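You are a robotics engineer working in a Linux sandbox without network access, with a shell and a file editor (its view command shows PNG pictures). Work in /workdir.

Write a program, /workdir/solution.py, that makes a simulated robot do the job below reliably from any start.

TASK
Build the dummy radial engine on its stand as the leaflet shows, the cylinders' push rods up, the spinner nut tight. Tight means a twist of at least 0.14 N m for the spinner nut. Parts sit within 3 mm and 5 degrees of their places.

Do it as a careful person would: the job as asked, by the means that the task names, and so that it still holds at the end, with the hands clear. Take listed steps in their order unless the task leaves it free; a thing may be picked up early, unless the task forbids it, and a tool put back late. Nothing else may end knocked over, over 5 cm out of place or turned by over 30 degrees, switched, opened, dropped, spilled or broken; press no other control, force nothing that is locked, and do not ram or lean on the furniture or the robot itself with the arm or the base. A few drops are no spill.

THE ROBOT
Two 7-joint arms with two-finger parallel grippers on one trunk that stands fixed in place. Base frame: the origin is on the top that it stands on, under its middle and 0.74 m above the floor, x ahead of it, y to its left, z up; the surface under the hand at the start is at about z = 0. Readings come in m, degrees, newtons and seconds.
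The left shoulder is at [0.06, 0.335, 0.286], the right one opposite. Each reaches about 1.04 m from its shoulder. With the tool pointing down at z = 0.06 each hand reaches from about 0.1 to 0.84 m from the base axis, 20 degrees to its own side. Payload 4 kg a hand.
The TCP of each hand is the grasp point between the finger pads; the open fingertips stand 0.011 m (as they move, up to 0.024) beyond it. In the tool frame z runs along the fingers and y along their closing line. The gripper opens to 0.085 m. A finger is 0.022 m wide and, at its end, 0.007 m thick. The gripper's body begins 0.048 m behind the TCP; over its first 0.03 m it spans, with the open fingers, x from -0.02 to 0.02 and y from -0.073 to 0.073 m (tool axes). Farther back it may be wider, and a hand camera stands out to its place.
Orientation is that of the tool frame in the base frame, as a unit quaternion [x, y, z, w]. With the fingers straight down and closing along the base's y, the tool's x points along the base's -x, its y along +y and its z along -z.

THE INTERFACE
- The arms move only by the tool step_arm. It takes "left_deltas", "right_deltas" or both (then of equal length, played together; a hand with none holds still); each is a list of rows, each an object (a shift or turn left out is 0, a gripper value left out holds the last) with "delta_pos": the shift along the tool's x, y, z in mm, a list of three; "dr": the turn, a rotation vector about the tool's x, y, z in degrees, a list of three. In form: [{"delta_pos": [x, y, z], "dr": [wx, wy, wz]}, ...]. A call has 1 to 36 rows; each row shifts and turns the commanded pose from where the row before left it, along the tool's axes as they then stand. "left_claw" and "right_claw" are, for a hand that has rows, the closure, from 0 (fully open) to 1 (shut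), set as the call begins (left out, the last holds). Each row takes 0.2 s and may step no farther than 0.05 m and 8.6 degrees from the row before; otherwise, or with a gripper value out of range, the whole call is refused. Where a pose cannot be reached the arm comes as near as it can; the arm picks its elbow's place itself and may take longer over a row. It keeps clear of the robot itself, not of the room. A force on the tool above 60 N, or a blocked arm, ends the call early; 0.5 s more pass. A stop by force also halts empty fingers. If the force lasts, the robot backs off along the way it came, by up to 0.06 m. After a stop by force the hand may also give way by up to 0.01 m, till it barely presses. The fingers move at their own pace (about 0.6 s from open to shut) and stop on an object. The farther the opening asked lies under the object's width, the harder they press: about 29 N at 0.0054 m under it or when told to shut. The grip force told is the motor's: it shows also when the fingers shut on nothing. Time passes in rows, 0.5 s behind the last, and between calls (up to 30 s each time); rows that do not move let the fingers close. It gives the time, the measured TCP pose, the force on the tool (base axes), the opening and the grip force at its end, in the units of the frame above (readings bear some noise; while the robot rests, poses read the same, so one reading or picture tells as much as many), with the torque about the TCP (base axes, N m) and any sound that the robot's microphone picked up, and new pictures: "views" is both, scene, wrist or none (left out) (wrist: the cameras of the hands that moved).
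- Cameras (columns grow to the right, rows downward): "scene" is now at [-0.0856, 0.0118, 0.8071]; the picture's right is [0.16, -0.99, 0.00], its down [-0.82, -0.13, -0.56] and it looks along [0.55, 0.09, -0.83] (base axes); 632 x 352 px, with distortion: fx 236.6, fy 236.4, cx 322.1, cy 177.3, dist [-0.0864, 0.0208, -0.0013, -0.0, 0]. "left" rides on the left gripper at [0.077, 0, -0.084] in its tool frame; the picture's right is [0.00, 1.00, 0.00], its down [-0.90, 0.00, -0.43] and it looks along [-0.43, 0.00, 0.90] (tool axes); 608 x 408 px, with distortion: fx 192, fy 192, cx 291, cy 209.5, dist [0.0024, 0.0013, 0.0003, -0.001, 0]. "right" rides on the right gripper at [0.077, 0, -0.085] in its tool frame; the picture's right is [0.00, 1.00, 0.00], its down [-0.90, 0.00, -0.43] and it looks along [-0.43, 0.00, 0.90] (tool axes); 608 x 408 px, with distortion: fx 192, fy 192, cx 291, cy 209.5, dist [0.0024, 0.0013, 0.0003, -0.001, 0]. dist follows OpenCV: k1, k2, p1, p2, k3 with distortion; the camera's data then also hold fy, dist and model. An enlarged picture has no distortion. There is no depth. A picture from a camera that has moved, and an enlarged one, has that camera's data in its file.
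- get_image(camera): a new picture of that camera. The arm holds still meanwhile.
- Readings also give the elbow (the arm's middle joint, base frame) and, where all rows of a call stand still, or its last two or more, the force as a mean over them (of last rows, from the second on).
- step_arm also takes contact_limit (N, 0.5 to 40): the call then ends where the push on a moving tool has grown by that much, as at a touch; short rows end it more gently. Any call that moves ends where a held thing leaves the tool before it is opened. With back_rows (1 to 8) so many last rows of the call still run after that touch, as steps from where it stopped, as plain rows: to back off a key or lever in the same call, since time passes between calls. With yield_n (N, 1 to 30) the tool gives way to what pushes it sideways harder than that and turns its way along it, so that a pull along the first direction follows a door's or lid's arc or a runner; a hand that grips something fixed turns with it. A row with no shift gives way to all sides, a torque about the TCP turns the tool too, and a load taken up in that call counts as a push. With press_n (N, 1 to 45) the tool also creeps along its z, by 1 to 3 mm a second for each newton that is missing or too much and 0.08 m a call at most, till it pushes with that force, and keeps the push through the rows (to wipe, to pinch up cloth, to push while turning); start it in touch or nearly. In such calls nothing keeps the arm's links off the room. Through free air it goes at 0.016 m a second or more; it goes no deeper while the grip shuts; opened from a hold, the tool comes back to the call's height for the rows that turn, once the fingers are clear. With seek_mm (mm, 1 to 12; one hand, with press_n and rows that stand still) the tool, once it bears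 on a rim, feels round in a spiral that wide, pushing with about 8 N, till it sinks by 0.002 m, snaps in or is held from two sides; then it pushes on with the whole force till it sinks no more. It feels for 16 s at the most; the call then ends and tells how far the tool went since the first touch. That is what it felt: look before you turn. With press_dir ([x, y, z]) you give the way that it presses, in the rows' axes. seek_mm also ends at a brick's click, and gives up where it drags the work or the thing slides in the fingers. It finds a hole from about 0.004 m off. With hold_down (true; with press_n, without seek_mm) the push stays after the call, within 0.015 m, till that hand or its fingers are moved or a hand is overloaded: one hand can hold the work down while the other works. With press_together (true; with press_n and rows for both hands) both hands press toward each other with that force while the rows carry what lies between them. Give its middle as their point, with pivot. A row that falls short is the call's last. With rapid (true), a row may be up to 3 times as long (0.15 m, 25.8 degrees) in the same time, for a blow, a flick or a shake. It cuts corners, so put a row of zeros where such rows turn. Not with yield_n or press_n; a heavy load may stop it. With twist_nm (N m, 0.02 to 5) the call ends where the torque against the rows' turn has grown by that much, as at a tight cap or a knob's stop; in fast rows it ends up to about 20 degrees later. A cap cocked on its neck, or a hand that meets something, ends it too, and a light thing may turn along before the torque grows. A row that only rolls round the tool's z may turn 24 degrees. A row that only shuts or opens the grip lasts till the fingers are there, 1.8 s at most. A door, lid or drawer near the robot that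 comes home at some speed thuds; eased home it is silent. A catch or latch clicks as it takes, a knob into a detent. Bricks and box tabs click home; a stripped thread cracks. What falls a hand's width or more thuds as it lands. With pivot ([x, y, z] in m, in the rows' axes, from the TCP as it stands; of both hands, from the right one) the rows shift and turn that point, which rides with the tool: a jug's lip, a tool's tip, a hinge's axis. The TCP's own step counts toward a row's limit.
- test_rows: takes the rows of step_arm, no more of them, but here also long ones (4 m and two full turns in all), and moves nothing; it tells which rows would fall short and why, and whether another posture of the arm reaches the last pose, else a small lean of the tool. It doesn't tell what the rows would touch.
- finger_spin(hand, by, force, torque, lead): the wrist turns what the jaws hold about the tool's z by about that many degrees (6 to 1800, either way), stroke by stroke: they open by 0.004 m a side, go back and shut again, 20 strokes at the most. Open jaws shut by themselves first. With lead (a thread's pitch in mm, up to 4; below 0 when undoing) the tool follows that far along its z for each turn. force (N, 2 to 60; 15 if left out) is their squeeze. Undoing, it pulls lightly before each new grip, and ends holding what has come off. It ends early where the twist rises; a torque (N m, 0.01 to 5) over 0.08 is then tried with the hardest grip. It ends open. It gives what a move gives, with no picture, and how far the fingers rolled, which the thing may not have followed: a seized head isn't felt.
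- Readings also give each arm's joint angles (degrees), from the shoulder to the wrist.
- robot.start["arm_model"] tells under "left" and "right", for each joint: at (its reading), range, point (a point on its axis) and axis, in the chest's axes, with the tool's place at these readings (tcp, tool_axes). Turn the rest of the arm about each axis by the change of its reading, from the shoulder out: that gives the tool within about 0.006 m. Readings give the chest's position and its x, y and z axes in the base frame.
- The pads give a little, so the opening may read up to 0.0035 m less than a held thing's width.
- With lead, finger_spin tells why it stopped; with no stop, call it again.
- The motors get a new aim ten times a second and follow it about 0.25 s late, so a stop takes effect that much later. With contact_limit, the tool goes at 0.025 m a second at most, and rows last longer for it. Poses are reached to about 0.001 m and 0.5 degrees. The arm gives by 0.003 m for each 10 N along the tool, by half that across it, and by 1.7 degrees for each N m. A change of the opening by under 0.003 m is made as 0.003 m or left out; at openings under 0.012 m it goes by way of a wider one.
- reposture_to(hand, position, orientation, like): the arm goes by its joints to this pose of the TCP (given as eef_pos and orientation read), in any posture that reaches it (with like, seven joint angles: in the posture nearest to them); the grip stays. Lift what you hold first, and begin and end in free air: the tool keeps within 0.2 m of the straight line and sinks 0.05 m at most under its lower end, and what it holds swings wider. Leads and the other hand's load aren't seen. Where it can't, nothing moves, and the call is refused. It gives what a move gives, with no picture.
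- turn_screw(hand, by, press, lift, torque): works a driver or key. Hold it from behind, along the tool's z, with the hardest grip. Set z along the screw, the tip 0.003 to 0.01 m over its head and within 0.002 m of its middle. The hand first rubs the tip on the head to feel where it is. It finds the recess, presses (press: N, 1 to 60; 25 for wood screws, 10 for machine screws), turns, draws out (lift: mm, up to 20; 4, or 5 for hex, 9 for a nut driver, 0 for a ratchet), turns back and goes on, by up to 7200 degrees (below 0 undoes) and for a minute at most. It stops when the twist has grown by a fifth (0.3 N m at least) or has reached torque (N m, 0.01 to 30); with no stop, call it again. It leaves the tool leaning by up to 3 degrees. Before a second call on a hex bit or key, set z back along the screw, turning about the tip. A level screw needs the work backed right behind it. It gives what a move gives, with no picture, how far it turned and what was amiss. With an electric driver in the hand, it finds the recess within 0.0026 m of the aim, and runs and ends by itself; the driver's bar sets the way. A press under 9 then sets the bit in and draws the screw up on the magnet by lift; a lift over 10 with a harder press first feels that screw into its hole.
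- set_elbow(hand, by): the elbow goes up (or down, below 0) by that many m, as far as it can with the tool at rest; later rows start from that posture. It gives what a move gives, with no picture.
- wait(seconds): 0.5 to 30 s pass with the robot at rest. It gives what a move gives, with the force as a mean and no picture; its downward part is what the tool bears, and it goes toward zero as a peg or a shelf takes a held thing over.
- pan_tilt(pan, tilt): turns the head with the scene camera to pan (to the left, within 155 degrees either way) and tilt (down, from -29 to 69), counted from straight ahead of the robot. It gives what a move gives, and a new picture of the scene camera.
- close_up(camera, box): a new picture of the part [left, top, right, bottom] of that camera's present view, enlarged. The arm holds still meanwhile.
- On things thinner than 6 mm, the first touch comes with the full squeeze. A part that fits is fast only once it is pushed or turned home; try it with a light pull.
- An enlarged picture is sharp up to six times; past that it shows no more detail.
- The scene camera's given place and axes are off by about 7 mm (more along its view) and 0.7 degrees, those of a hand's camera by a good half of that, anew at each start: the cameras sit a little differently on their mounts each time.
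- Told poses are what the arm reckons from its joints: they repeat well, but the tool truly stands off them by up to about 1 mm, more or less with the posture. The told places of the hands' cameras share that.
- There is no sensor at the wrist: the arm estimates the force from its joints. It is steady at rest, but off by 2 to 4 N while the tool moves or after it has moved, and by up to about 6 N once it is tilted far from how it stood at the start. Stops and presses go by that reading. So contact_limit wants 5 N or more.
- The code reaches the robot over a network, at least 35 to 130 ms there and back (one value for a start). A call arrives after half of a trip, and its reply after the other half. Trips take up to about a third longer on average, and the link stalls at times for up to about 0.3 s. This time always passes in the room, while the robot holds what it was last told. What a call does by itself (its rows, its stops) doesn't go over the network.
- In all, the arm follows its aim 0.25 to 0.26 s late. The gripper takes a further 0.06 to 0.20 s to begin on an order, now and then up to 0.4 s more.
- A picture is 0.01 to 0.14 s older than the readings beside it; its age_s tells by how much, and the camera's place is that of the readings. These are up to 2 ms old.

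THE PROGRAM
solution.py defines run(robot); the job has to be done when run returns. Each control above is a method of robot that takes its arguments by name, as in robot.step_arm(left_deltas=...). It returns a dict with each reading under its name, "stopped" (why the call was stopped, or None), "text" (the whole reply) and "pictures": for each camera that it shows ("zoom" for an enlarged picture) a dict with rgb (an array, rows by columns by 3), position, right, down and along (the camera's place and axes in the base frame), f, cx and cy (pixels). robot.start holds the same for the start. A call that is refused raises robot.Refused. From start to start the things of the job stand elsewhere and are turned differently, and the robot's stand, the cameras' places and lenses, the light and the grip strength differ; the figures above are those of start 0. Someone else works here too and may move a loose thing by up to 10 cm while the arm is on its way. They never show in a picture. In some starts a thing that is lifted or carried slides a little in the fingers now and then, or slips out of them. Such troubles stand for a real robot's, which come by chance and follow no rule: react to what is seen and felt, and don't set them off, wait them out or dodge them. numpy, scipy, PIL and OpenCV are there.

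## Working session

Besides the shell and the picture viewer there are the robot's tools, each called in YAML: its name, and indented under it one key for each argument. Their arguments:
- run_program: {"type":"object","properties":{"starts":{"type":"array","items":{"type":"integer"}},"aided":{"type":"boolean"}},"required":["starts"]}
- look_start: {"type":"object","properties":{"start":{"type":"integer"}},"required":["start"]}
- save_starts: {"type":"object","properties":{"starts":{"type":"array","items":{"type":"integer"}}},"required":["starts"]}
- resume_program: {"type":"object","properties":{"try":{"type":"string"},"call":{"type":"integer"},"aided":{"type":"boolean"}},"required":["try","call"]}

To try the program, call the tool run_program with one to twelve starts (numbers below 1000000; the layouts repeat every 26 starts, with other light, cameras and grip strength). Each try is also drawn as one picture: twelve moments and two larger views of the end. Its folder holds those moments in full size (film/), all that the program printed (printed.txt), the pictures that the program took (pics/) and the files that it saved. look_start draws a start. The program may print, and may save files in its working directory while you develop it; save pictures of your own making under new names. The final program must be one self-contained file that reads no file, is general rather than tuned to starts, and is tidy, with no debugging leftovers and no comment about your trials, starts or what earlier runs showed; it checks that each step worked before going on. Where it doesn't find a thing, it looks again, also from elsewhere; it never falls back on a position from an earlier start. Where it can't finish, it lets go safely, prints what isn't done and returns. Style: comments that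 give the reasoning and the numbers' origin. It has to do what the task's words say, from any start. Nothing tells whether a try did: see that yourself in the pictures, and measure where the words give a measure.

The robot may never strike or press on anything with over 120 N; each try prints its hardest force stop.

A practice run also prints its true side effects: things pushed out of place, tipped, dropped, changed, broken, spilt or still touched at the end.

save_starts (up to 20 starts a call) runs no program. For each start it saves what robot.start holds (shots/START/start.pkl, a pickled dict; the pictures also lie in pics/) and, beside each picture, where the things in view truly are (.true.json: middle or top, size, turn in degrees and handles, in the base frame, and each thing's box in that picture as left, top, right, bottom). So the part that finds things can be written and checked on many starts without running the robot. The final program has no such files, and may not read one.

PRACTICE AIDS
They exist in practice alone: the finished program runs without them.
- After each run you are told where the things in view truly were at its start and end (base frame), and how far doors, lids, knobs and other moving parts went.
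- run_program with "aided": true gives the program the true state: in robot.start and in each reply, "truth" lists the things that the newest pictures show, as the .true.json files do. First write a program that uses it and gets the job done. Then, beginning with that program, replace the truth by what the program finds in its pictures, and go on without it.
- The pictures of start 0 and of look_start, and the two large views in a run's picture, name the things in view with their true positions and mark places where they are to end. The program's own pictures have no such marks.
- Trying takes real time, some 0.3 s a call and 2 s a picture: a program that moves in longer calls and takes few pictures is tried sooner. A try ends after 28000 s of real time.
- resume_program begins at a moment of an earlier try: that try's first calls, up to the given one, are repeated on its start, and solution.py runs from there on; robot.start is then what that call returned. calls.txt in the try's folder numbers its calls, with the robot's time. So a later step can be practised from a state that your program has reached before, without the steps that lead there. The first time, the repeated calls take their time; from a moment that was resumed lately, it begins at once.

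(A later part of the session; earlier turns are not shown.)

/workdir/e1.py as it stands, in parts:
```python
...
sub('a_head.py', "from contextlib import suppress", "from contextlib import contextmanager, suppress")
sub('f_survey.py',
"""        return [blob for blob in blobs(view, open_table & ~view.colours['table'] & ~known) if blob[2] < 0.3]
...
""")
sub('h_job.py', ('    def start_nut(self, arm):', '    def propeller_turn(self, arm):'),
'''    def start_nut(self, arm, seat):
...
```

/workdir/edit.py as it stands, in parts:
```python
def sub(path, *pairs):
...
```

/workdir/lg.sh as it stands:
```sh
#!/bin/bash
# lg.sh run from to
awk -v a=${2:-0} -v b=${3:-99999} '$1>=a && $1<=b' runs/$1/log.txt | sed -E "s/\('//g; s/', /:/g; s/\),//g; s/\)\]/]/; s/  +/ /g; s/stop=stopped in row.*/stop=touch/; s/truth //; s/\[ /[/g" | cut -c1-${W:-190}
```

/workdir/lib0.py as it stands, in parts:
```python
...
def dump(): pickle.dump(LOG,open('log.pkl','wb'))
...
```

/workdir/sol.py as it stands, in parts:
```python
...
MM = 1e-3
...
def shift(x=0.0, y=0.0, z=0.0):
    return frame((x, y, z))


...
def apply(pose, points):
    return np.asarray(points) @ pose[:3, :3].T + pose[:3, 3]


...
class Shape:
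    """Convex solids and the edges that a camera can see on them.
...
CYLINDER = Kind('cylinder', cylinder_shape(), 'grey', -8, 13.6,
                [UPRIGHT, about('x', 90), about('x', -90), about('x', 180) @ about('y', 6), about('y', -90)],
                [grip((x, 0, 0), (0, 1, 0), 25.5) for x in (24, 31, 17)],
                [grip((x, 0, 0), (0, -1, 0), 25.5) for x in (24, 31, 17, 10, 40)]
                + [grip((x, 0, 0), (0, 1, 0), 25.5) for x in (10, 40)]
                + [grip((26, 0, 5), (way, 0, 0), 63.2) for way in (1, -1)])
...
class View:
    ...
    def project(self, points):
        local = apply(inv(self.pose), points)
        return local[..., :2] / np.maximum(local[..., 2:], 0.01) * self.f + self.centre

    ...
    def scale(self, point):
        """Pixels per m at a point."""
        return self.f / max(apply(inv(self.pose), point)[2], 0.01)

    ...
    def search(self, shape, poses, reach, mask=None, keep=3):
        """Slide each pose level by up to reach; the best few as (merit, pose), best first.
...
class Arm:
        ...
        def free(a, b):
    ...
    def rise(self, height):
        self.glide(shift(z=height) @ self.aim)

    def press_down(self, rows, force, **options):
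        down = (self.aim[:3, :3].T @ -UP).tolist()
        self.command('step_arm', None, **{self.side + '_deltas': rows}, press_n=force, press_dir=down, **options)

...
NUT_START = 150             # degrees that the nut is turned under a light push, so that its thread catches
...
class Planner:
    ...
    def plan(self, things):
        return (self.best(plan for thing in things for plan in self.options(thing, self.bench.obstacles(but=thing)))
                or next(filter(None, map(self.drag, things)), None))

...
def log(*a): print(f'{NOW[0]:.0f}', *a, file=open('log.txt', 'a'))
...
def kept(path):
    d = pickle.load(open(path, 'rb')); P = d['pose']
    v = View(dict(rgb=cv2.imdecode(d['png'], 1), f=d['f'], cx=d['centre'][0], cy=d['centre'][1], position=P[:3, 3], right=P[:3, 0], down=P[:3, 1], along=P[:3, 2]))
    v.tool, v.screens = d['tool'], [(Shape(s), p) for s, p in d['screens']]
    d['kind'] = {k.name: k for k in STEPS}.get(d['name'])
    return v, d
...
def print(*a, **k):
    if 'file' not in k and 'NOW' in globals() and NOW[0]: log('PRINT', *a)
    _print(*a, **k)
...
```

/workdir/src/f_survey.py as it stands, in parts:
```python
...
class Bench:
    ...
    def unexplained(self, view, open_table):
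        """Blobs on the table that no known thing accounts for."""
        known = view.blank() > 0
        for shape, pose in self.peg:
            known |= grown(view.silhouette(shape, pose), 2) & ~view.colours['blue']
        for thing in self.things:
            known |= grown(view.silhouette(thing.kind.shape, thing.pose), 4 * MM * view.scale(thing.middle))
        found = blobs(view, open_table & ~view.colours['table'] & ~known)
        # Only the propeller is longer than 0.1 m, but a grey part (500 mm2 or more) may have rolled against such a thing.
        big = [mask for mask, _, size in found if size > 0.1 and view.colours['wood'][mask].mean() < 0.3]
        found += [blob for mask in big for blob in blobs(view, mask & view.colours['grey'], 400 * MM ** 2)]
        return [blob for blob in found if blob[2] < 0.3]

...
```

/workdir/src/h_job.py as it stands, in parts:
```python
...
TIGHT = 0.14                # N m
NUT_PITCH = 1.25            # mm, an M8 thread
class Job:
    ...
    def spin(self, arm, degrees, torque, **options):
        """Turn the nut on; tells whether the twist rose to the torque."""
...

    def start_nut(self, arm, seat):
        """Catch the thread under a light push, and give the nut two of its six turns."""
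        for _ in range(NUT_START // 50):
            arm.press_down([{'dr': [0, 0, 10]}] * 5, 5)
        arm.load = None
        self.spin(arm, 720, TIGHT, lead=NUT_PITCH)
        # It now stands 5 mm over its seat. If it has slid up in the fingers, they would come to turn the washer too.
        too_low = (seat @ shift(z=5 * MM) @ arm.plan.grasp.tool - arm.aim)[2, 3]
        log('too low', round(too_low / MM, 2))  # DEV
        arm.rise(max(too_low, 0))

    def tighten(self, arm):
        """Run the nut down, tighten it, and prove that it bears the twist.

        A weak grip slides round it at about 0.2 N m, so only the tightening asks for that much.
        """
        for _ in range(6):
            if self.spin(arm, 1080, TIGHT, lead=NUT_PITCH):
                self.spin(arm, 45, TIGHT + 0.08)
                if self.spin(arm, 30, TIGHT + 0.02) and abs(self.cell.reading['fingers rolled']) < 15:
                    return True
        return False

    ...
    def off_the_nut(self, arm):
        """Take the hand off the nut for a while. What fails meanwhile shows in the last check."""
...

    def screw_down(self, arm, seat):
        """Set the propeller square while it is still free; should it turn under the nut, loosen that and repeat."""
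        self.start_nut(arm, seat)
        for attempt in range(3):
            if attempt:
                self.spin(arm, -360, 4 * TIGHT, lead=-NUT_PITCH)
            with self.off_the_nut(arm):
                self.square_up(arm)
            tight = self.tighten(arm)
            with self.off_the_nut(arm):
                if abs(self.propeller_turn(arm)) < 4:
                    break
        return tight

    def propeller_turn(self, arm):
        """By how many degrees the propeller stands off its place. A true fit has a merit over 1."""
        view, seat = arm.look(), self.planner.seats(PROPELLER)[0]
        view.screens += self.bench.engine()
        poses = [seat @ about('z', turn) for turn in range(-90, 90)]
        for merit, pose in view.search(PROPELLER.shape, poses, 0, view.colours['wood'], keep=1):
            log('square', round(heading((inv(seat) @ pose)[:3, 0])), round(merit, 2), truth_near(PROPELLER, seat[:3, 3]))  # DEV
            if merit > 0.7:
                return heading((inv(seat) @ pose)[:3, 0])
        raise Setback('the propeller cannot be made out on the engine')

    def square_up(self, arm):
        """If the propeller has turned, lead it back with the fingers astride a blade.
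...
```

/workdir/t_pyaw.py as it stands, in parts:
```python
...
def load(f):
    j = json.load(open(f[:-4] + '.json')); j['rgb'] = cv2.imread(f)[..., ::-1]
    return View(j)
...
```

```bash
cd /workdir && for s in 383 384; do W=170 ./lg.sh 048_start$s 0 9999 | sed -n '/too low/,$p' | grep -av "^[0-9]* ! finger_spin the twist"; echo; done; grep -ac "found" runs/048_start38*/log.txt; grep -a "found.* None" runs/048_start38*/log.txt | cut -c1-200
```

```text
520 too low 0.81
523 square -1 1.16 wooden p d=[1.2 -0.2 -6.5] yaw 179.0 tilt 0
528 LOW 2.2 was 5.0
591 spin 0.14 None 830.0
642 spin 0.14 the twist at the wrist rose to the torque asked for 424.0
655 spin 0.22000000000000003 the twist at the wrist rose to the torque asked for 15.0
666 spin 0.16 the twist at the wrist rose to the torque asked for 1.0
666 tight True height [-0.39 -0.19 -3.81]
669 square -1 1.12 wooden p d=[1.2 -0.2 -6.5] yaw 179.0 tilt 0
702 spin 0.56 None -360.0
704 square -1 1.06 wooden p d=[1.2 -0.2 -6.5] yaw 179.0 tilt 0
709 LOW 0 was -2.01
742 spin 0.14 the twist at the wrist rose to the torque asked for 349.0
753 spin 0.22000000000000003 the twist at the wrist rose to the torque asked for 1.0
765 spin 0.16 the twist at the wrist rose to the torque asked for 2.0
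765 tight True height [0.91 -1.09 -0.31]
767 square -1 1.22 wooden p d=[1.2 -0.2 -6.5] yaw 179.0 tilt 0
800 spin 0.56 None -360.0
802 square -1 1.07 wooden p d=[1.2 -0.2 -6.5] yaw 179.0 tilt 0
807 LOW 3.2 was 0.59
838 spin 0.14 the twist at the wrist rose to the torque asked for 349.0
851 spin 0.22000000000000003 the twist at the wrist rose to the torque asked for 16.0
862 spin 0.16 the twist at the wrist rose to the torque asked for 0.0
862 tight True height [0.11 -0.59 -3.11]
865 square -1 1.28 wooden p d=[1.2 -0.2 -6.5] yaw 179.0 tilt 0
897 spin 0.56 None -360.0
899 square -1 1.24 wooden p d=[1.2 -0.2 -6.5] yaw 179.0 tilt 0
904 LOW 0 was -1.11
936 spin 0.14 the twist at the wrist rose to the torque asked for 349.0
948 spin 0.22000000000000003 the twist at the wrist rose to the torque asked for 2.0
960 spin 0.16 the twist at the wrist rose to the torque asked for 0.0
960 tight True height [0.11 -0.29 -0.51]
962 square -1 1.15 wooden p d=[1.2 -0.2 -6.5] yaw 179.0 tilt 0
1007 spin 0.56 None -360.0
1009 square -1 1.13 wooden p d=[1.2 -0.2 -6.5] yaw 179.0 tilt 0
1014 LOW 4.2 was 0.49
1046 spin 0.14 the twist at the wrist rose to the torque asked for 325.0
1059 spin 0.22000000000000003 the twist at the wrist rose to the torque asked for 15.0
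1070 spin 0.16 the twist at the wrist rose to the torque asked for 1.0
1070 tight True height [-0.29 0.31 -5.21]
1072 square -5 1.2 wooden p d=[1.2 -0.2 -6.5] yaw 175.0 tilt 0
1105 spin 0.56 None -360.0
1108 square -5 1.0 wooden p d=[1.2 -0.2 -6.5] yaw 176.0 tilt 0
1120 astride z=131.9 off=[[-0.05 0.2 0.47] [0.12 0.22 0.05]] F=[1.2 -0.3 0.3] w=27.5 stop=None
1121 led z=131.9 off=[[0.33 0.01 0.47] [0.11 0.23 -0.13]] F=[3.2 -0.9 -0.4] w=27.5 stop=None
1124 square 1 1.18 wooden p d=[1.2 -0.2 -6.5] yaw -180.0 tilt 0
1130 LOW 0 was -4.21
1162 spin 0.14 the twist at the wrist rose to the torque asked for 349.0
1174 spin 0.22000000000000003 the twist at the wrist rose to the torque asked for 1.0
1186 spin 0.16 the twist at the wrist rose to the torque asked for 0.0
1186 tight True height [0.51 0.81 -0.61]
1188 square 0 1.12 wooden p d=[1.2 -0.2 -6.5] yaw -180.0 tilt 0
1196 FITTED 65 spinner nut 0.94 [[-0.58 0.02 0.64] [-0.07 -0.09 0.02]] spinner d=[1.2 -0.2 -1. ] yaw 83.0 tilt 0
1197 PRINT The engine is built and its nut is tight.

414 too low 0.22
418 square 0 1.08 wooden p d=[0.6 -0. -6.5] yaw 0.0 tilt 0
423 LOW 2.2 was 5.0
486 spin 0.14 None 840.0
538 spin 0.14 the twist at the wrist rose to the torque asked for 425.0
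550 spin 0.22000000000000003 the twist at the wrist rose to the torque asked for 1.0
561 spin 0.16 the twist at the wrist rose to the torque asked for 0.0
561 tight True height [-0.26 -0.28 0.18]
563 square 0 1.01 wooden p d=[0.6 -0. -6.5] yaw 0.0 tilt 0
597 spin 0.56 None -360.0
599 square 0 0.91 wooden p d=[0.6 -0. -6.5] yaw 0.0 tilt 0
604 LOW 0 was 1.38
634 spin 0.14 the twist at the wrist rose to the torque asked for 323.0
645 spin 0.22000000000000003 the twist at the wrist rose to the torque asked for 2.0
657 spin 0.16 the twist at the wrist rose to the torque asked for 0.0
657 tight True height [0.24 -0.48 0.98]
659 square -1 1.08 wooden p d=[0.6 -0. -6.5] yaw 0.0 tilt 0
691 spin 0.56 None -360.0
694 square 0 0.99 wooden p d=[0.6 -0. -6.5] yaw 0.0 tilt 0
699 LOW 3.2 was 2.28
729 spin 0.14 the twist at the wrist rose to the torque asked for 349.0
742 spin 0.22000000000000003 the twist at the wrist rose to the torque asked for 19.0
754 spin 0.16 the twist at the wrist rose to the torque asked for 1.0
754 tight True height [-0.56 -0.18 -3.42]
756 square 0 1.18 wooden p d=[0.6 -0. -6.5] yaw 0.0 tilt 0
788 spin 0.56 None -360.0
791 square 0 1.22 wooden p d=[0.6 -0. -6.5] yaw 0.0 tilt 0
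796 LOW 0 was -2.02
827 spin 0.14 the twist at the wrist rose to the torque asked for 349.0
839 spin 0.22000000000000003 the twist at the wrist rose to the torque asked for 2.0
850 spin 0.16 the twist at the wrist rose to the torque asked for 1.0
850 tight True height [-0.56 -0.58 0.88]
853 square 0 1.16 wooden p d=[0.6 -0. -6.5] yaw 0.0 tilt 0
885 spin 0.56 None -360.0
888 square 0 1.15 wooden p d=[0.6 -0. -6.5] yaw 0.0 tilt 0
893 LOW 4.2 was 2.38
923 spin 0.14 the twist at the wrist rose to the torque asked for 348.0
936 spin 0.22000000000000003 the twist at the wrist rose to the torque asked for 19.0
947 spin 0.16 the twist at the wrist rose to the torque asked for 0.0
947 tight True height [-0.16 -2.08 -4.42]
950 square 0 1.1 wooden p d=[0.6 -0. -6.5] yaw 0.0 tilt 0
994 spin 0.56 None -360.0
997 square 0 1.1 wooden p d=[0.6 -0. -6.5] yaw 0.0 tilt 0
1002 LOW 0 was -3.12
1034 spin 0.14 the twist at the wrist rose to the torque asked for 339.0
1046 spin 0.22000000000000003 the twist at the wrist rose to the torque asked for 2.0
1057 spin 0.16 the twist at the wrist rose to the torque asked for 2.0
1057 tight True height [0.24 -0.68 -0.02]
1060 square -1 1.07 wooden p d=[0.6 -0. -6.5] yaw 0.0 tilt 0
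1067 FITTED 56 spinner nut 0.93 [[-0.16 0.1 0.38] [-0.3 -0.02 -0.02]] spinner d=[0.6 -0. -1. ] yaw -101.0 tilt 0
1068 PRINT The engine is built and its nut is tight.

runs/048_start383/log.txt:32
runs/048_start384/log.txt:28
runs/048_start383/log.txt:57 found 12 None [-0.114 -0.109  0.012] [] truth finned c d=[-184.9   -8.4   -3. ] yaw -156.0 tilt 0
runs/048_start383/log.txt:74 found 15 None [ 0.271 -0.392  0.012] [('dri', 2.33), ('spi', 2.27), ('spi', 2.26)] truth finned c d=[ 11.5 -10.1  -3. ] yaw 94.0 tilt 0
runs/048_start384/log.txt:60 found 13 None [-0.184 -0.052  0.012] [('ign', 1.35)] truth finned c d=[-156.9  144.7   -3. ] yaw -94.0 tilt 0
runs/048_start384/log.txt:94 found 21 None [-0.172 -0.086  0.012] [('ign', 0.92)] truth finned c d=[-144.6  110.5   -3. ] yaw -94.0 tilt 0
runs/048_start384/log.txt:111 found 24 None [-0.176 -0.023  0.012] [('ign', 0.98)] truth strut ho d=[94.3 22.5  3. ] yaw 0.0 tilt 0
```

```bash
cd /workdir && cat > e2.py <<'E'
from edit import sub
sub('h_job.py', ('    def start_nut(self, arm, seat):', '    def tighten(self, arm):'), '',
 ('    def screw_down(self, arm, seat):', '    def propeller_turn(self, arm):'),
'''    def screw_down(self, arm, seat):
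        """Catch the thread under a light push, and give the nut two of its six turns. The propeller is set square
        then, while it is still free. Should it turn under the nut, that is loosened by a turn for another attempt."""
        for _ in range(NUT_START // 50):
            arm.press_down([{'dr': [0, 0, 10]}] * 5, 5)
        arm.load = None
        self.spin(arm, 720, TIGHT, lead=NUT_PITCH)
        for attempt in range(3):
            if attempt:
                self.spin(arm, -360, 4 * TIGHT, lead=-NUT_PITCH)
            # The hand drifts along the nut. Fingers that reach the washer turn it too, so they keep 1 mm in reserve.
            nut = seat @ shift(z=((1 if attempt else 4) * NUT_PITCH + 1) * MM)
            log('too low', round((nut @ arm.plan.grasp.tool - arm.aim)[2, 3] / MM, 2))  # DEV
            arm.rise((nut @ arm.plan.grasp.tool - arm.aim)[2, 3])
            with self.off_the_nut(arm):
                self.square_up(arm)
            tight = self.tighten(arm)
            log('height', ((arm.aim - seat @ arm.plan.grasp.tool)[:3, 3] / MM).round(2))  # DEV
            with self.off_the_nut(arm):
                if abs(self.propeller_turn(arm)) < 4:
                    break
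        return tight

''')
sub('f_survey.py', "        # Only the propeller is longer than 0.1 m, but a grey part (500 mm2 or more) may have rolled against such a thing.\n",
 "        # No part but the propeller is 0.1 m long, but a grey one (500 mm2 or more) may have rolled against what is.\n")
E
python e2.py; ./rs.sh 046_start363 231 1
```

```text
(no output)
```

resume_program:
  try: "046_start363"
  call: 231
  aided: true

```text
start 363: the program ran to its end; ended at 472 s after 60 calls; force stops 0; side effects: none; picture: runs/049_start363/film.png
truly, at the start (base frame, m): finned cylinder middle [0.671, 0.39, 0.015], turned 34.0 degrees; finned cylinder middle [0.833, 0.377, 0.015], turned -17.0 degrees; finned cylinder middle [0.527, 0.37, 0.015], turned -48.0 degrees; finned cylinder middle [0.622, 0.147, 0.015], turned -31.0 degrees; finned cylinder middle [0.324, 0.243, 0.015], turned 152.0 degrees; finned cylinder middle [0.705, 0.209, 0.015], turned 174.0 degrees; finned cylinder middle [0.89, 0.158, 0.015], turned -120.0 degrees; crankcase cover middle [0.32, 0.14, 0.015], turned 164.0 degrees; ignition ring middle [0.112, 0.222, 0.005], turned -128.0 degrees; drive hub middle [0.513, 0.103, 0.006], turned -4.0 degrees; wooden propeller middle [0.367, 0.33, 0.006], turned 166.0 degrees; propeller washer middle [0.226, 0.19, 0.016], turned -174.0 degrees; spinner nut middle [0.211, 0.366, 0.013], turned -151.0 degrees; leaflet middle [0.395, -0.067, 0.133], turned 169.0 degrees; washer peg middle [0.226, 0.19, 0.011], turned -174.0 degrees
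truly, at the end (base frame, m): finned cylinder middle [0.475, 0.259, 0.059], turned 64.0 degrees; finned cylinder middle [0.45, 0.149, 0.059], turned -90.0 degrees; finned cylinder middle [0.496, 0.17, 0.059], turned -39.0 degrees; finned cylinder middle [0.507, 0.22, 0.059], turned 13.0 degrees; finned cylinder middle [0.393, 0.22, 0.059], turned 167.0 degrees; finned cylinder middle [0.404, 0.17, 0.059], turned -142.0 degrees; finned cylinder middle [0.425, 0.26, 0.059], turned 116.0 degrees; crankcase cover middle [0.32, 0.14, 0.015], turned 164.0 degrees; ignition ring middle [0.112, 0.222, 0.005], turned -128.0 degrees; drive hub middle [0.63, 0.27, 0.006], turned 16.0 degrees; wooden propeller middle [0.367, 0.33, 0.006], turned 166.0 degrees; propeller washer middle [0.226, 0.19, 0.016], turned -174.0 degrees; spinner nut middle [0.211, 0.366, 0.013], turned -151.0 degrees; washer peg middle [0.226, 0.19, 0.011], turned -174.0 degrees; leaflet middle [0.395, -0.067, 0.133], turned 169.0 degrees
ok
```

```bash
cd /workdir && W=220 ./lg.sh 049_start363 0 9999 | grep -av "glide margin"
```

```text
371 survey 1 5
371 found 2 cylinder yaw -120 up 1.00 m 2.00 [0.961 0.137 0.015] [cyl:2.9 cyl:2.86 cyl:2.62] finned c d=[1.4 0.8 1.4] yaw -119.0 tilt 177
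371 found 3 None [1.121 0.092 0.012] [] wing str d=[1.2 -53.2 -38. ] yaw -180.0 tilt 0
371 found 4 None [1.121 0.092 0.012] [] wing str d=[1.2 -53.1 -38. ] yaw -180.0 tilt 0
371 found 5 None [1.12 -0.083 0.012] [cov:1.56 cov:1.39 cyl:1.36] long win d=[101.9 -89.8 -5. ] yaw 180.0 tilt 0
371 found 6 None [1.123 -0.083 0.012] [cov:1.59 cov:1.41 cyl:1.35] long win d=[104.5 -89.7 -5. ] yaw 180.0 tilt 0
371 PLAN cylinder left [0.961 0.137 0.015] span 63 leans [45.] open 79 cost 140 fetch 
389 survey 7 2
389 found 8 cylinder yaw -118 up 1.00 m 1.81 [0.962 0.137 0.015] [cyl:2.86 cyl:2.6 cyl:2.51] finned c d=[2.1 0.8 1.4] yaw -119.0 tilt 177
389 found 9 None [1.02 0.025 0.012] [] long win d=[1.7 17.7 -5. ] yaw 180.0 tilt 0
398 shut z=25.6 off=[[0.03 0.59 -0.13] [-0.06 -0.22 -0.02]] F=[0.4 -1.4 -0.4] w=64.0 stop=None
413 held 10 cylinder 0.97 [[-0.82 0.2 -0.63] [-0.08 0.42 0.09]] w=64.0 finned c d=[0.2 0.6 -0.2] yaw -73.0 tilt 178
416 set down z=25.7 off=[[1.54 0.73 -1.32] [-0.35 0.15 -0.11]] F=[-1.9 -2.1 3.7] w=64.0 stop=None
418 PLAN cylinder left [0.66 0.18 0.015] span 26 leans [0.] open 42 cost 15 
431 survey 11 1
431 found 12 cylinder yaw -74 up 1.00 m 1.90 [0.659 0.182 0.015] [cyl:2.95 cyl:2.63 spi:2.47] finned c d=[-0.5 2.8 1.4] yaw -73.0 tilt 177
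438 shut z=28.6 off=[[-0.13 0.16 0.21] [-0.18 0.14 0.06]] F=[-0.3 -1.1 2.6] w=25.5 stop=None
452 held 13 cylinder 0.94 [[-0.23 -0.01 -0.34] [-0.01 -0.26 0.06]] w=25.5 finned c d=[1.8 -1.6 2.2] yaw 115.0 tilt 179
456 depth [[-1.27 0.09 19.39] [0.03 0.42 -0.29]] [0.3 -1.6 5.9] False
457 held 14 cylinder 0.96 [[0.1 0.04 -0.21] [-0. -0.23 0.04]] w=25.5 finned c d=[1. -1.4 3.1] yaw 115.0 tilt 179
461 feel top z=92.2 off=[[0. -0. 0.] [-0. 0. 0.]] F=[-0.1 -0.3 2.7] w=25.5 stop=touch
464 feel 2.513071675764554
464 feel face z=92.7 off=[[-0. -0. 0.] [-0. 0. 0.]] F=[-0.1 0.6 0.4] w=25.5 stop=touch
468 depth [[-0.15 -0.02 3.35] [0.14 0.05 -0.08]] [-0.8 0.4 2.1] True
470 FITTED 15 cylinder 0.68 [[-0.05 -0.05 -0.61] [0.18 -0.52 0.11]] finned c d=[-0. -0.1 0.3] yaw 116.0 tilt 177
472 PRINT ok
```

```bash
cd /workdir && ./build.sh && sed -n 135,240p src/c_view.py && cat > tmp/v1.py <<'E'
import sys; sys.path.insert(0,'.')
from sol import *
ims=[]
for f in ['049_start363/k002_found','049_start363/k008_found','049_start363/k012_found','049_start363/k013_held','046_start363/k054_found','046_start363/k051_held']:
    v,d=kept(f'runs/{f}.pkl'); p=d.get('fit',d['guess']); c=v.project(apply(p,CYLINDER.shape.middle)); r=int(0.05*v.scale(p[:3,3]))
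    M=np.array([[200/r,0,200-c[0]*200/r],[0,200/r,200-c[1]*200/r]])
    ims.append(cv2.warpAffine(v.rgb[...,::-1],M,(400,400),flags=cv2.INTER_CUBIC))
cv2.imwrite('tmp/m.png',np.vstack([np.hstack(ims[:3]),np.hstack(ims[3:])]))
E
python tmp/v1.py
```

```text
        steps = np.arange(-reach - 1, reach + 1.01, 0.5)
        line = pixels[:, None] + normals[:, None] * steps[:, None]
        aside = normals[:, None, ::-1] * [1, -1]
        profile = sum(cv2.remap(self.soft, (line + k * aside).astype(np.float32), None, cv2.INTER_LINEAR,
                                borderMode=cv2.BORDER_REPLICATE) for k in (-2, 0, 2)) / 3
        slope = norm(profile[:, 2:] - profile[:, :-2], axis=2)
        before, here, after, steps = slope[:, :-2], slope[:, 1:-1], slope[:, 2:], steps[2:-2]
        peaks = (here >= before) & (here > after) & (here > 2)      # grain stays under 2 levels a pixel
        merit = peaks * np.sqrt(here) * np.exp(-(steps / reach) ** 2)
        best = np.arange(len(merit)), merit.argmax(1)
        fine = 0.25 * (before - after)[best] / np.minimum((before - 2 * here + after)[best], -1e-6)
        return np.where(merit[best] > 0, steps[best[1]] + fine, np.nan)

    def refine(self, shape, pose, leeway, axes=np.eye(4), reaches=(6, 4, 3, 3)):
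        """Pull a shape's pose onto the picture's edges; also gives the share of edges that agree.

        leeway: how far it may be off along the x, y, z of axes (mm) and about them (degrees).
        """
        leeway = np.maximum(leeway, 1e-4) * np.repeat([MM, DEG], 3)
        pivot = frame(apply(pose, shape.middle), axes[:3, :3])
        local, step, share = inv(pivot) @ pose, np.zeros(6), 0.0
        for reach in reaches:
            points, pixels, normals = self.expected_edges(shape, pivot @ nudge(step) @ local)
            inside = ((pixels > 2) & (pixels < self.size - 3)).all(1)
            if inside.sum() < 20:
                return pose, 0.0
            points, pixels, normals = apply(local, points[inside]), pixels[inside], normals[inside]
            gap = np.nan_to_num(self.nearest_edges(pixels, normals, reach), nan=1e3)
            slopes = np.column_stack([
                ((self.project(apply(pivot @ nudge(step + 1e-6 * unit), points)) - pixels) * normals).sum(1)
                for unit in np.eye(6)]) / 1e-6
            change = np.zeros(6)
            for _ in range(4):      # neighbouring points err alike, so each counts for a ninth
                weights = 1 / (1 + ((gap - slopes @ change) / max(1, reach / 3)) ** 2) ** 2 / 9
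                change = np.linalg.solve(slopes.T @ (slopes * weights[:, None]) + np.diag(leeway ** -2),
                                         slopes.T @ (weights * gap) - step / leeway ** 2)
            step += change
            share = np.mean(np.abs(gap - slopes @ change) < 1.5)
        return pivot @ nudge(step) @ local, share

    def patch(self, point, radius):
        """The part of the picture around a point, at 0.7 mm a pixel or coarser, which is enough for searching."""
        pixel, half = self.project(point), radius * self.scale(point)
        low = np.clip(pixel - half, 0, self.size - 16).astype(int)
        high = np.clip(pixel + half, low + 16, self.size).astype(int)
        factor = min(1.0, 1 / (0.7 * MM * self.scale(point)))
        patch = View.__new__(View)
        patch.cut = lambda image: cv2.resize(image[low[1]:high[1], low[0]:high[0]], None, fx=factor, fy=factor,
                                             interpolation=cv2.INTER_AREA)
        patch.rgb, patch.f = patch.cut(self.rgb), self.f * factor
        patch.centre = (self.centre - low + 0.5) * factor - 0.5
        patch.pose, patch.screens, patch.size = self.pose, self.screens, np.array(patch.rgb.shape[1::-1])
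        return patch

    @cached_property
    def edge_maps(self):
        """For eight directions of the normal: how well each pixel passes for such an edge."""
        dx, dy = (cv2.Sobel(self.soft, cv2.CV_32F, k, 1 - k) / 8 for k in (1, 0))
        whole = (dx ** 2 + dy ** 2).sum(2) + 1e-6
        maps = []
        for a in np.arange(8) * np.pi / 8:
            across = ((dx * np.cos(a) + dy * np.sin(a)) ** 2).sum(2)
            maps.append((across / whole) ** 2 * np.sqrt(whole) / (np.sqrt(whole) + 6))
        return np.array(maps, np.float32)

    def search(self, shape, poses, reach, mask=None, keep=3):
        """Slide each pose level by up to reach; the best few as (merit, pose), best first.

        The merit is the edges' mean response and, with a mask, how much more of the silhouette
        it fills than of a band around it.
        """
        middle = apply(poses[0], shape.middle)
        patch = self.patch(middle, 1.3 * (shape.radius + reach) + 5 * MM)
        span = int(reach * patch.scale(middle)) + 1
        band = max(2, int(3 * MM * patch.scale(middle)))
        maps = np.pad(patch.edge_maps, ((0, 0), (span, span), (span, span)))
        windows = np.lib.stride_tricks.sliding_window_view(maps, (2 * span + 1,) * 2, axis=(1, 2))
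        if mask is not None:
            mask = np.pad(patch.cut(mask.astype(np.float32)), span)
        found = []
        for pose in poses:
            _, pixels, normals = patch.expected_edges(shape, pose)
            inside = ((pixels >= 0) & (pixels <= patch.size - 1)).all(1)
            if inside.sum() < max(20, len(inside) / 3):
                continue
            some = np.flatnonzero(inside)[::max(1, inside.sum() // 150)]
            u, v = pixels[some].round().astype(int).T
            bins = np.round(np.arctan2(normals[some, 1], normals[some, 0]) * 8 / np.pi).astype(int) % 8
            merit = windows[bins, v, u].mean(0)
            if mask is not None and (body := patch.standing_out(shape, pose)).any():
                grown = cv2.dilate(body, np.ones((2 * band + 1,) * 2, np.uint8))
                x, y, w, h = cv2.boundingRect(grown)
                weights = body / body.sum() - (grown - body) / max(1, (grown - body).sum())
                merit = merit + cv2.matchTemplate(mask[y:y + h + 2 * span, x:x + w + 2 * span],
                                                  weights[y:y + h, x:x + w].astype(np.float32), cv2.TM_CCORR)
            row, column = np.unravel_index(merit.argmax(), merit.shape)
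            middle = apply(pose, shape.middle)
            moved = patch.on_level(patch.project(middle) + [column - span, row - span], middle[2])
            found.append((float(merit.max()), frame(moved - middle) @ pose))
        return sorted(found, key=lambda item: -item[0])[:keep]
```

View /workdir/tmp/m.png

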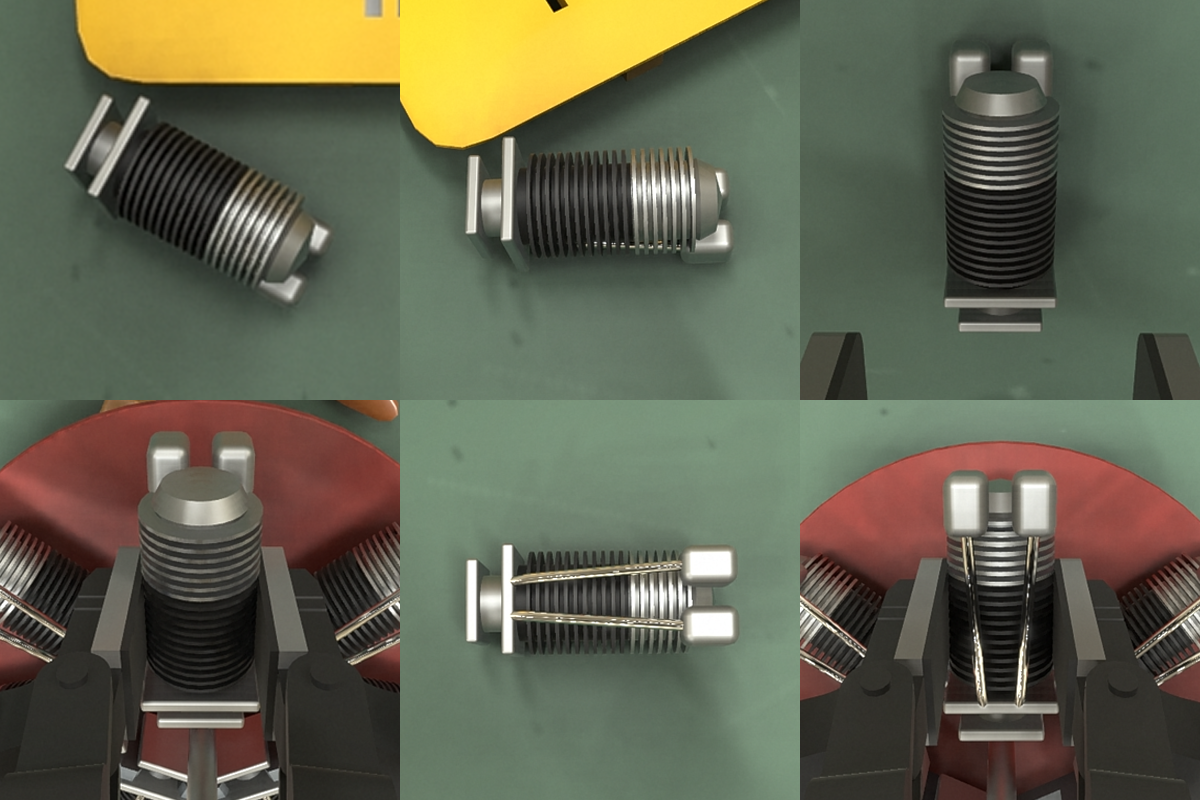

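```bash
cd /workdir && cat > t_rods.py <<'E'
from sol import *
import builtins, glob, sys; print = builtins.print
RODS = Shape(CYLINDER.shape.solids[5::2])
def rods(v, pose):
    v.screens = v.screens + [(Shape(CYLINDER.shape.solids[:4]), pose)]
    r = v.search(RODS, [pose], 1 * MM)
    v.screens.pop()
    return r[0][0] if r else -1
rows = []
for f in sorted(glob.glob('runs/04[2569]*/k*.pkl')) + sorted(glob.glob('runs/03[345]*/k*.pkl'))[::3]:
    d = pickle.load(open(f, 'rb'))
    if d['name'] != 'cylinder': continue
    v, d = kept(f); p = d.get('fit', d['guess']); m = apply(p, CYLINDER.shape.middle)
    c = [t for t in d['truth'] if t['name'] == 'finned cylinder']
    t = min(c, key=lambda t: norm(np.array(t['centre']) - m), default=None)
    if t is None or norm(np.array(t['centre']) - m) > .025: t = dict(tilt=-1)
    sight = (m - v.eye) / norm(m - v.eye)
    rows.append((d['tag'], round(rods(v, p), 2), t['tilt'], round(p[2, 2], 1), round(v.scale(m) * MM, 1), v.tool is not None, round(-sight[2], 2), f[5:]))
pickle.dump(rows, open('tmp/rods.pkl', 'wb'))
for tag in 'found', 'held':
  for hand in True, False:
    r = [x for x in rows if x[0] == tag and x[5] == hand]
    if r: print(tag, hand, len(r), np.percentile([x[1] for x in r], [1, 5, 25, 50, 75, 95]).round(2))
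    for x in sorted(r, key=lambda x: x[1])[:22]: print('  ', *x)
E
time python t_rods.py
```

```text
found True 651 [-1.    0.5   0.59  0.64  0.68  0.7 ]
   found -1 0 1.0 3.8 True 0.81 042_start1016/k022_found.pkl
   found -1 0 -1.0 2.1 True 0.91 042_start1038/k003_found.pkl
   found -1 0 -1.0 3.9 True 1.0 042_start1038/k016_found.pkl
   found -1 0 1.0 3.9 True 0.95 042_start1054/k043_found.pkl
   found -1 0 1.0 3.1 True 0.67 042_start1054/k050_found.pkl
   found -1 177 -1.0 3.8 True 0.99 046_start372/k040_found.pkl
   found -1 0 -1.0 3.8 True 1.0 033_start20/k062_found.pkl
   found -1 0 1.0 3.7 True 0.76 035_start248/k038_found.pkl
   found 0.17 0 -1.0 4.0 True 0.62 042_start1038/k050_found.pkl
   found 0.2 177 1.0 3.8 True 0.92 049_start363/k012_found.pkl
   found 0.23 177 1.0 2.0 True 0.98 049_start363/k002_found.pkl
   found 0.27 177 -1.0 3.9 True 0.6 046_start372/k058_found.pkl
   found 0.29 90 0.1 4.2 True 1.0 042_start1038/k053_found.pkl
   found 0.34 90 0.1 4.2 True 1.0 046_start372/k064_found.pkl
   found 0.36 90 0.1 4.2 True 0.91 042_start1038/k055_found.pkl
   found 0.36 177 1.0 3.9 True 0.93 049_start363/k008_found.pkl
   found 0.4 0 1.0 4.3 True 0.38 035_start254/k047_found.pkl
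   found 0.43 177 -0.0 1.5 True 0.67 046_start363/k064_found.pkl
   found 0.44 0 1.0 1.5 True 0.79 042_start1035/k013_found.pkl
   found 0.45 0 1.0 4.1 True 0.37 034_start220/k056_found.pkl
   found 0.46 0 1.0 1.6 True 0.75 042_start1028/k013_found.pkl
   found 0.46 0 1.0 2.0 True 0.91 034_start210/k007_found.pkl
found False 24 [0.38 0.5  0.53 0.56 0.57 0.62]
   found 0.35 -1 -1.0 0.8 False 0.64 034_start208/k019_found.pkl
   found 0.5 0 1.0 1.1 False 0.89 034_start210/k022_found.pkl
   found 0.52 0 1.0 1.1 False 0.88 046_start377/k017_found.pkl
   found 0.52 0 1.0 1.0 False 0.76 033_start22/k022_found.pkl
   found 0.53 0 1.0 0.8 False 0.66 042_start1037/k017_found.pkl
   found 0.53 0 1.0 0.9 False 0.69 046_start371/k017_found.pkl
   found 0.53 0 1.0 0.8 False 0.63 035_start235/k019_found.pkl
   found 0.54 0 1.0 1.2 False 0.93 046_start377/k018_found.pkl
   found 0.55 0 1.0 0.8 False 0.6 042_start1035/k020_found.pkl
   found 0.55 0 1.0 0.8 False 0.6 042_start1035/k066_found.pkl
   found 0.55 0 1.0 0.9 False 0.67 046_start372/k021_found.pkl
   found 0.55 0 1.0 1.1 False 0.87 046_start381/k020_found.pkl
   found 0.56 0 1.0 0.8 False 0.62 046_start363/k019_found.pkl
   found 0.56 0 1.0 1.0 False 0.74 046_start371/k016_found.pkl
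   found 0.56 0 1.0 0.8 False 0.66 035_start242/k021_found.pkl
   found 0.57 0 1.0 0.9 False 0.68 042_start1039/k022_found.pkl
   found 0.57 0 1.0 0.9 False 0.68 046_start363/k018_found.pkl
   found 0.57 0 1.0 0.8 False 0.61 033_start21/k078_found.pkl
   found 0.57 0 1.0 1.2 False 0.96 035_start247/k019_found.pkl
   found 0.58 0 1.0 1.2 False 0.97 046_start377/k019_found.pkl
   found 0.6 0 1.0 1.2 False 0.84 042_start1014/k019_found.pkl
   found 0.61 0 1.0 1.2 False 0.94 042_start1014/k018_found.pkl
held True 303 [0.21 0.49 0.6  0.63 0.65 0.67]
   held 0.17 90 0.1 4.0 True 0.9 042_start1038/k051_held.pkl
   held 0.17 179 1.0 4.1 True 0.79 049_start363/k013_held.pkl
   held 0.18 179 1.0 4.1 True 0.79 049_start363/k014_held.pkl
   held 0.21 6 1.0 4.0 True 0.28 042_start1038/k056_held.pkl
   held 0.21 87 0.1 4.0 True 0.93 046_start372/k060_held.pkl
   held 0.3 178 1.0 4.1 True 0.99 049_start363/k010_held.pkl
   held 0.44 0 1.0 4.0 True 1.0 046_start381/k049_held.pkl
   held 0.45 0 1.0 4.0 True 0.93 034_start223/k053_held.pkl
   held 0.46 0 1.0 4.0 True 1.0 033_start10/k054_held.pkl
   held 0.46 0 1.0 4.1 True 0.34 034_start232/k053_held.pkl
   held 0.46 0 1.0 4.0 True 0.41 035_start247/k069_held.pkl
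   held 0.49 0 1.0 4.1 True 1.0 042_start1030/k048_held.pkl
   held 0.49 1 1.0 4.0 True 0.76 042_start1037/k025_held.pkl
   held 0.49 1 1.0 4.0 True 0.79 042_start1038/k023_held.pkl
   held 0.49 0 1.0 4.0 True 1.0 046_start377/k055_held.pkl
   held 0.49 0 1.0 4.0 True 0.41 046_start377/k069_held.pkl
   held 0.49 0 1.0 4.0 True 1.0 046_start383/k057_held.pkl
   held 0.49 0 1.0 4.1 True 1.0 046_start384/k041_held.pkl
   held 0.49 0 1.0 4.1 True 0.39 034_start225/k052_held.pkl
   held 0.49 0 1.0 4.1 True 1.0 035_start235/k054_held.pkl
   held 0.5 0 1.0 4.1 True 0.94 045_start358/k037_held.pkl
   held 0.5 1 1.0 4.0 True 1.0 046_start376/k061_held.pkl
real	0m14.720s
user	0m12.788s
sys	0m0.888s
```

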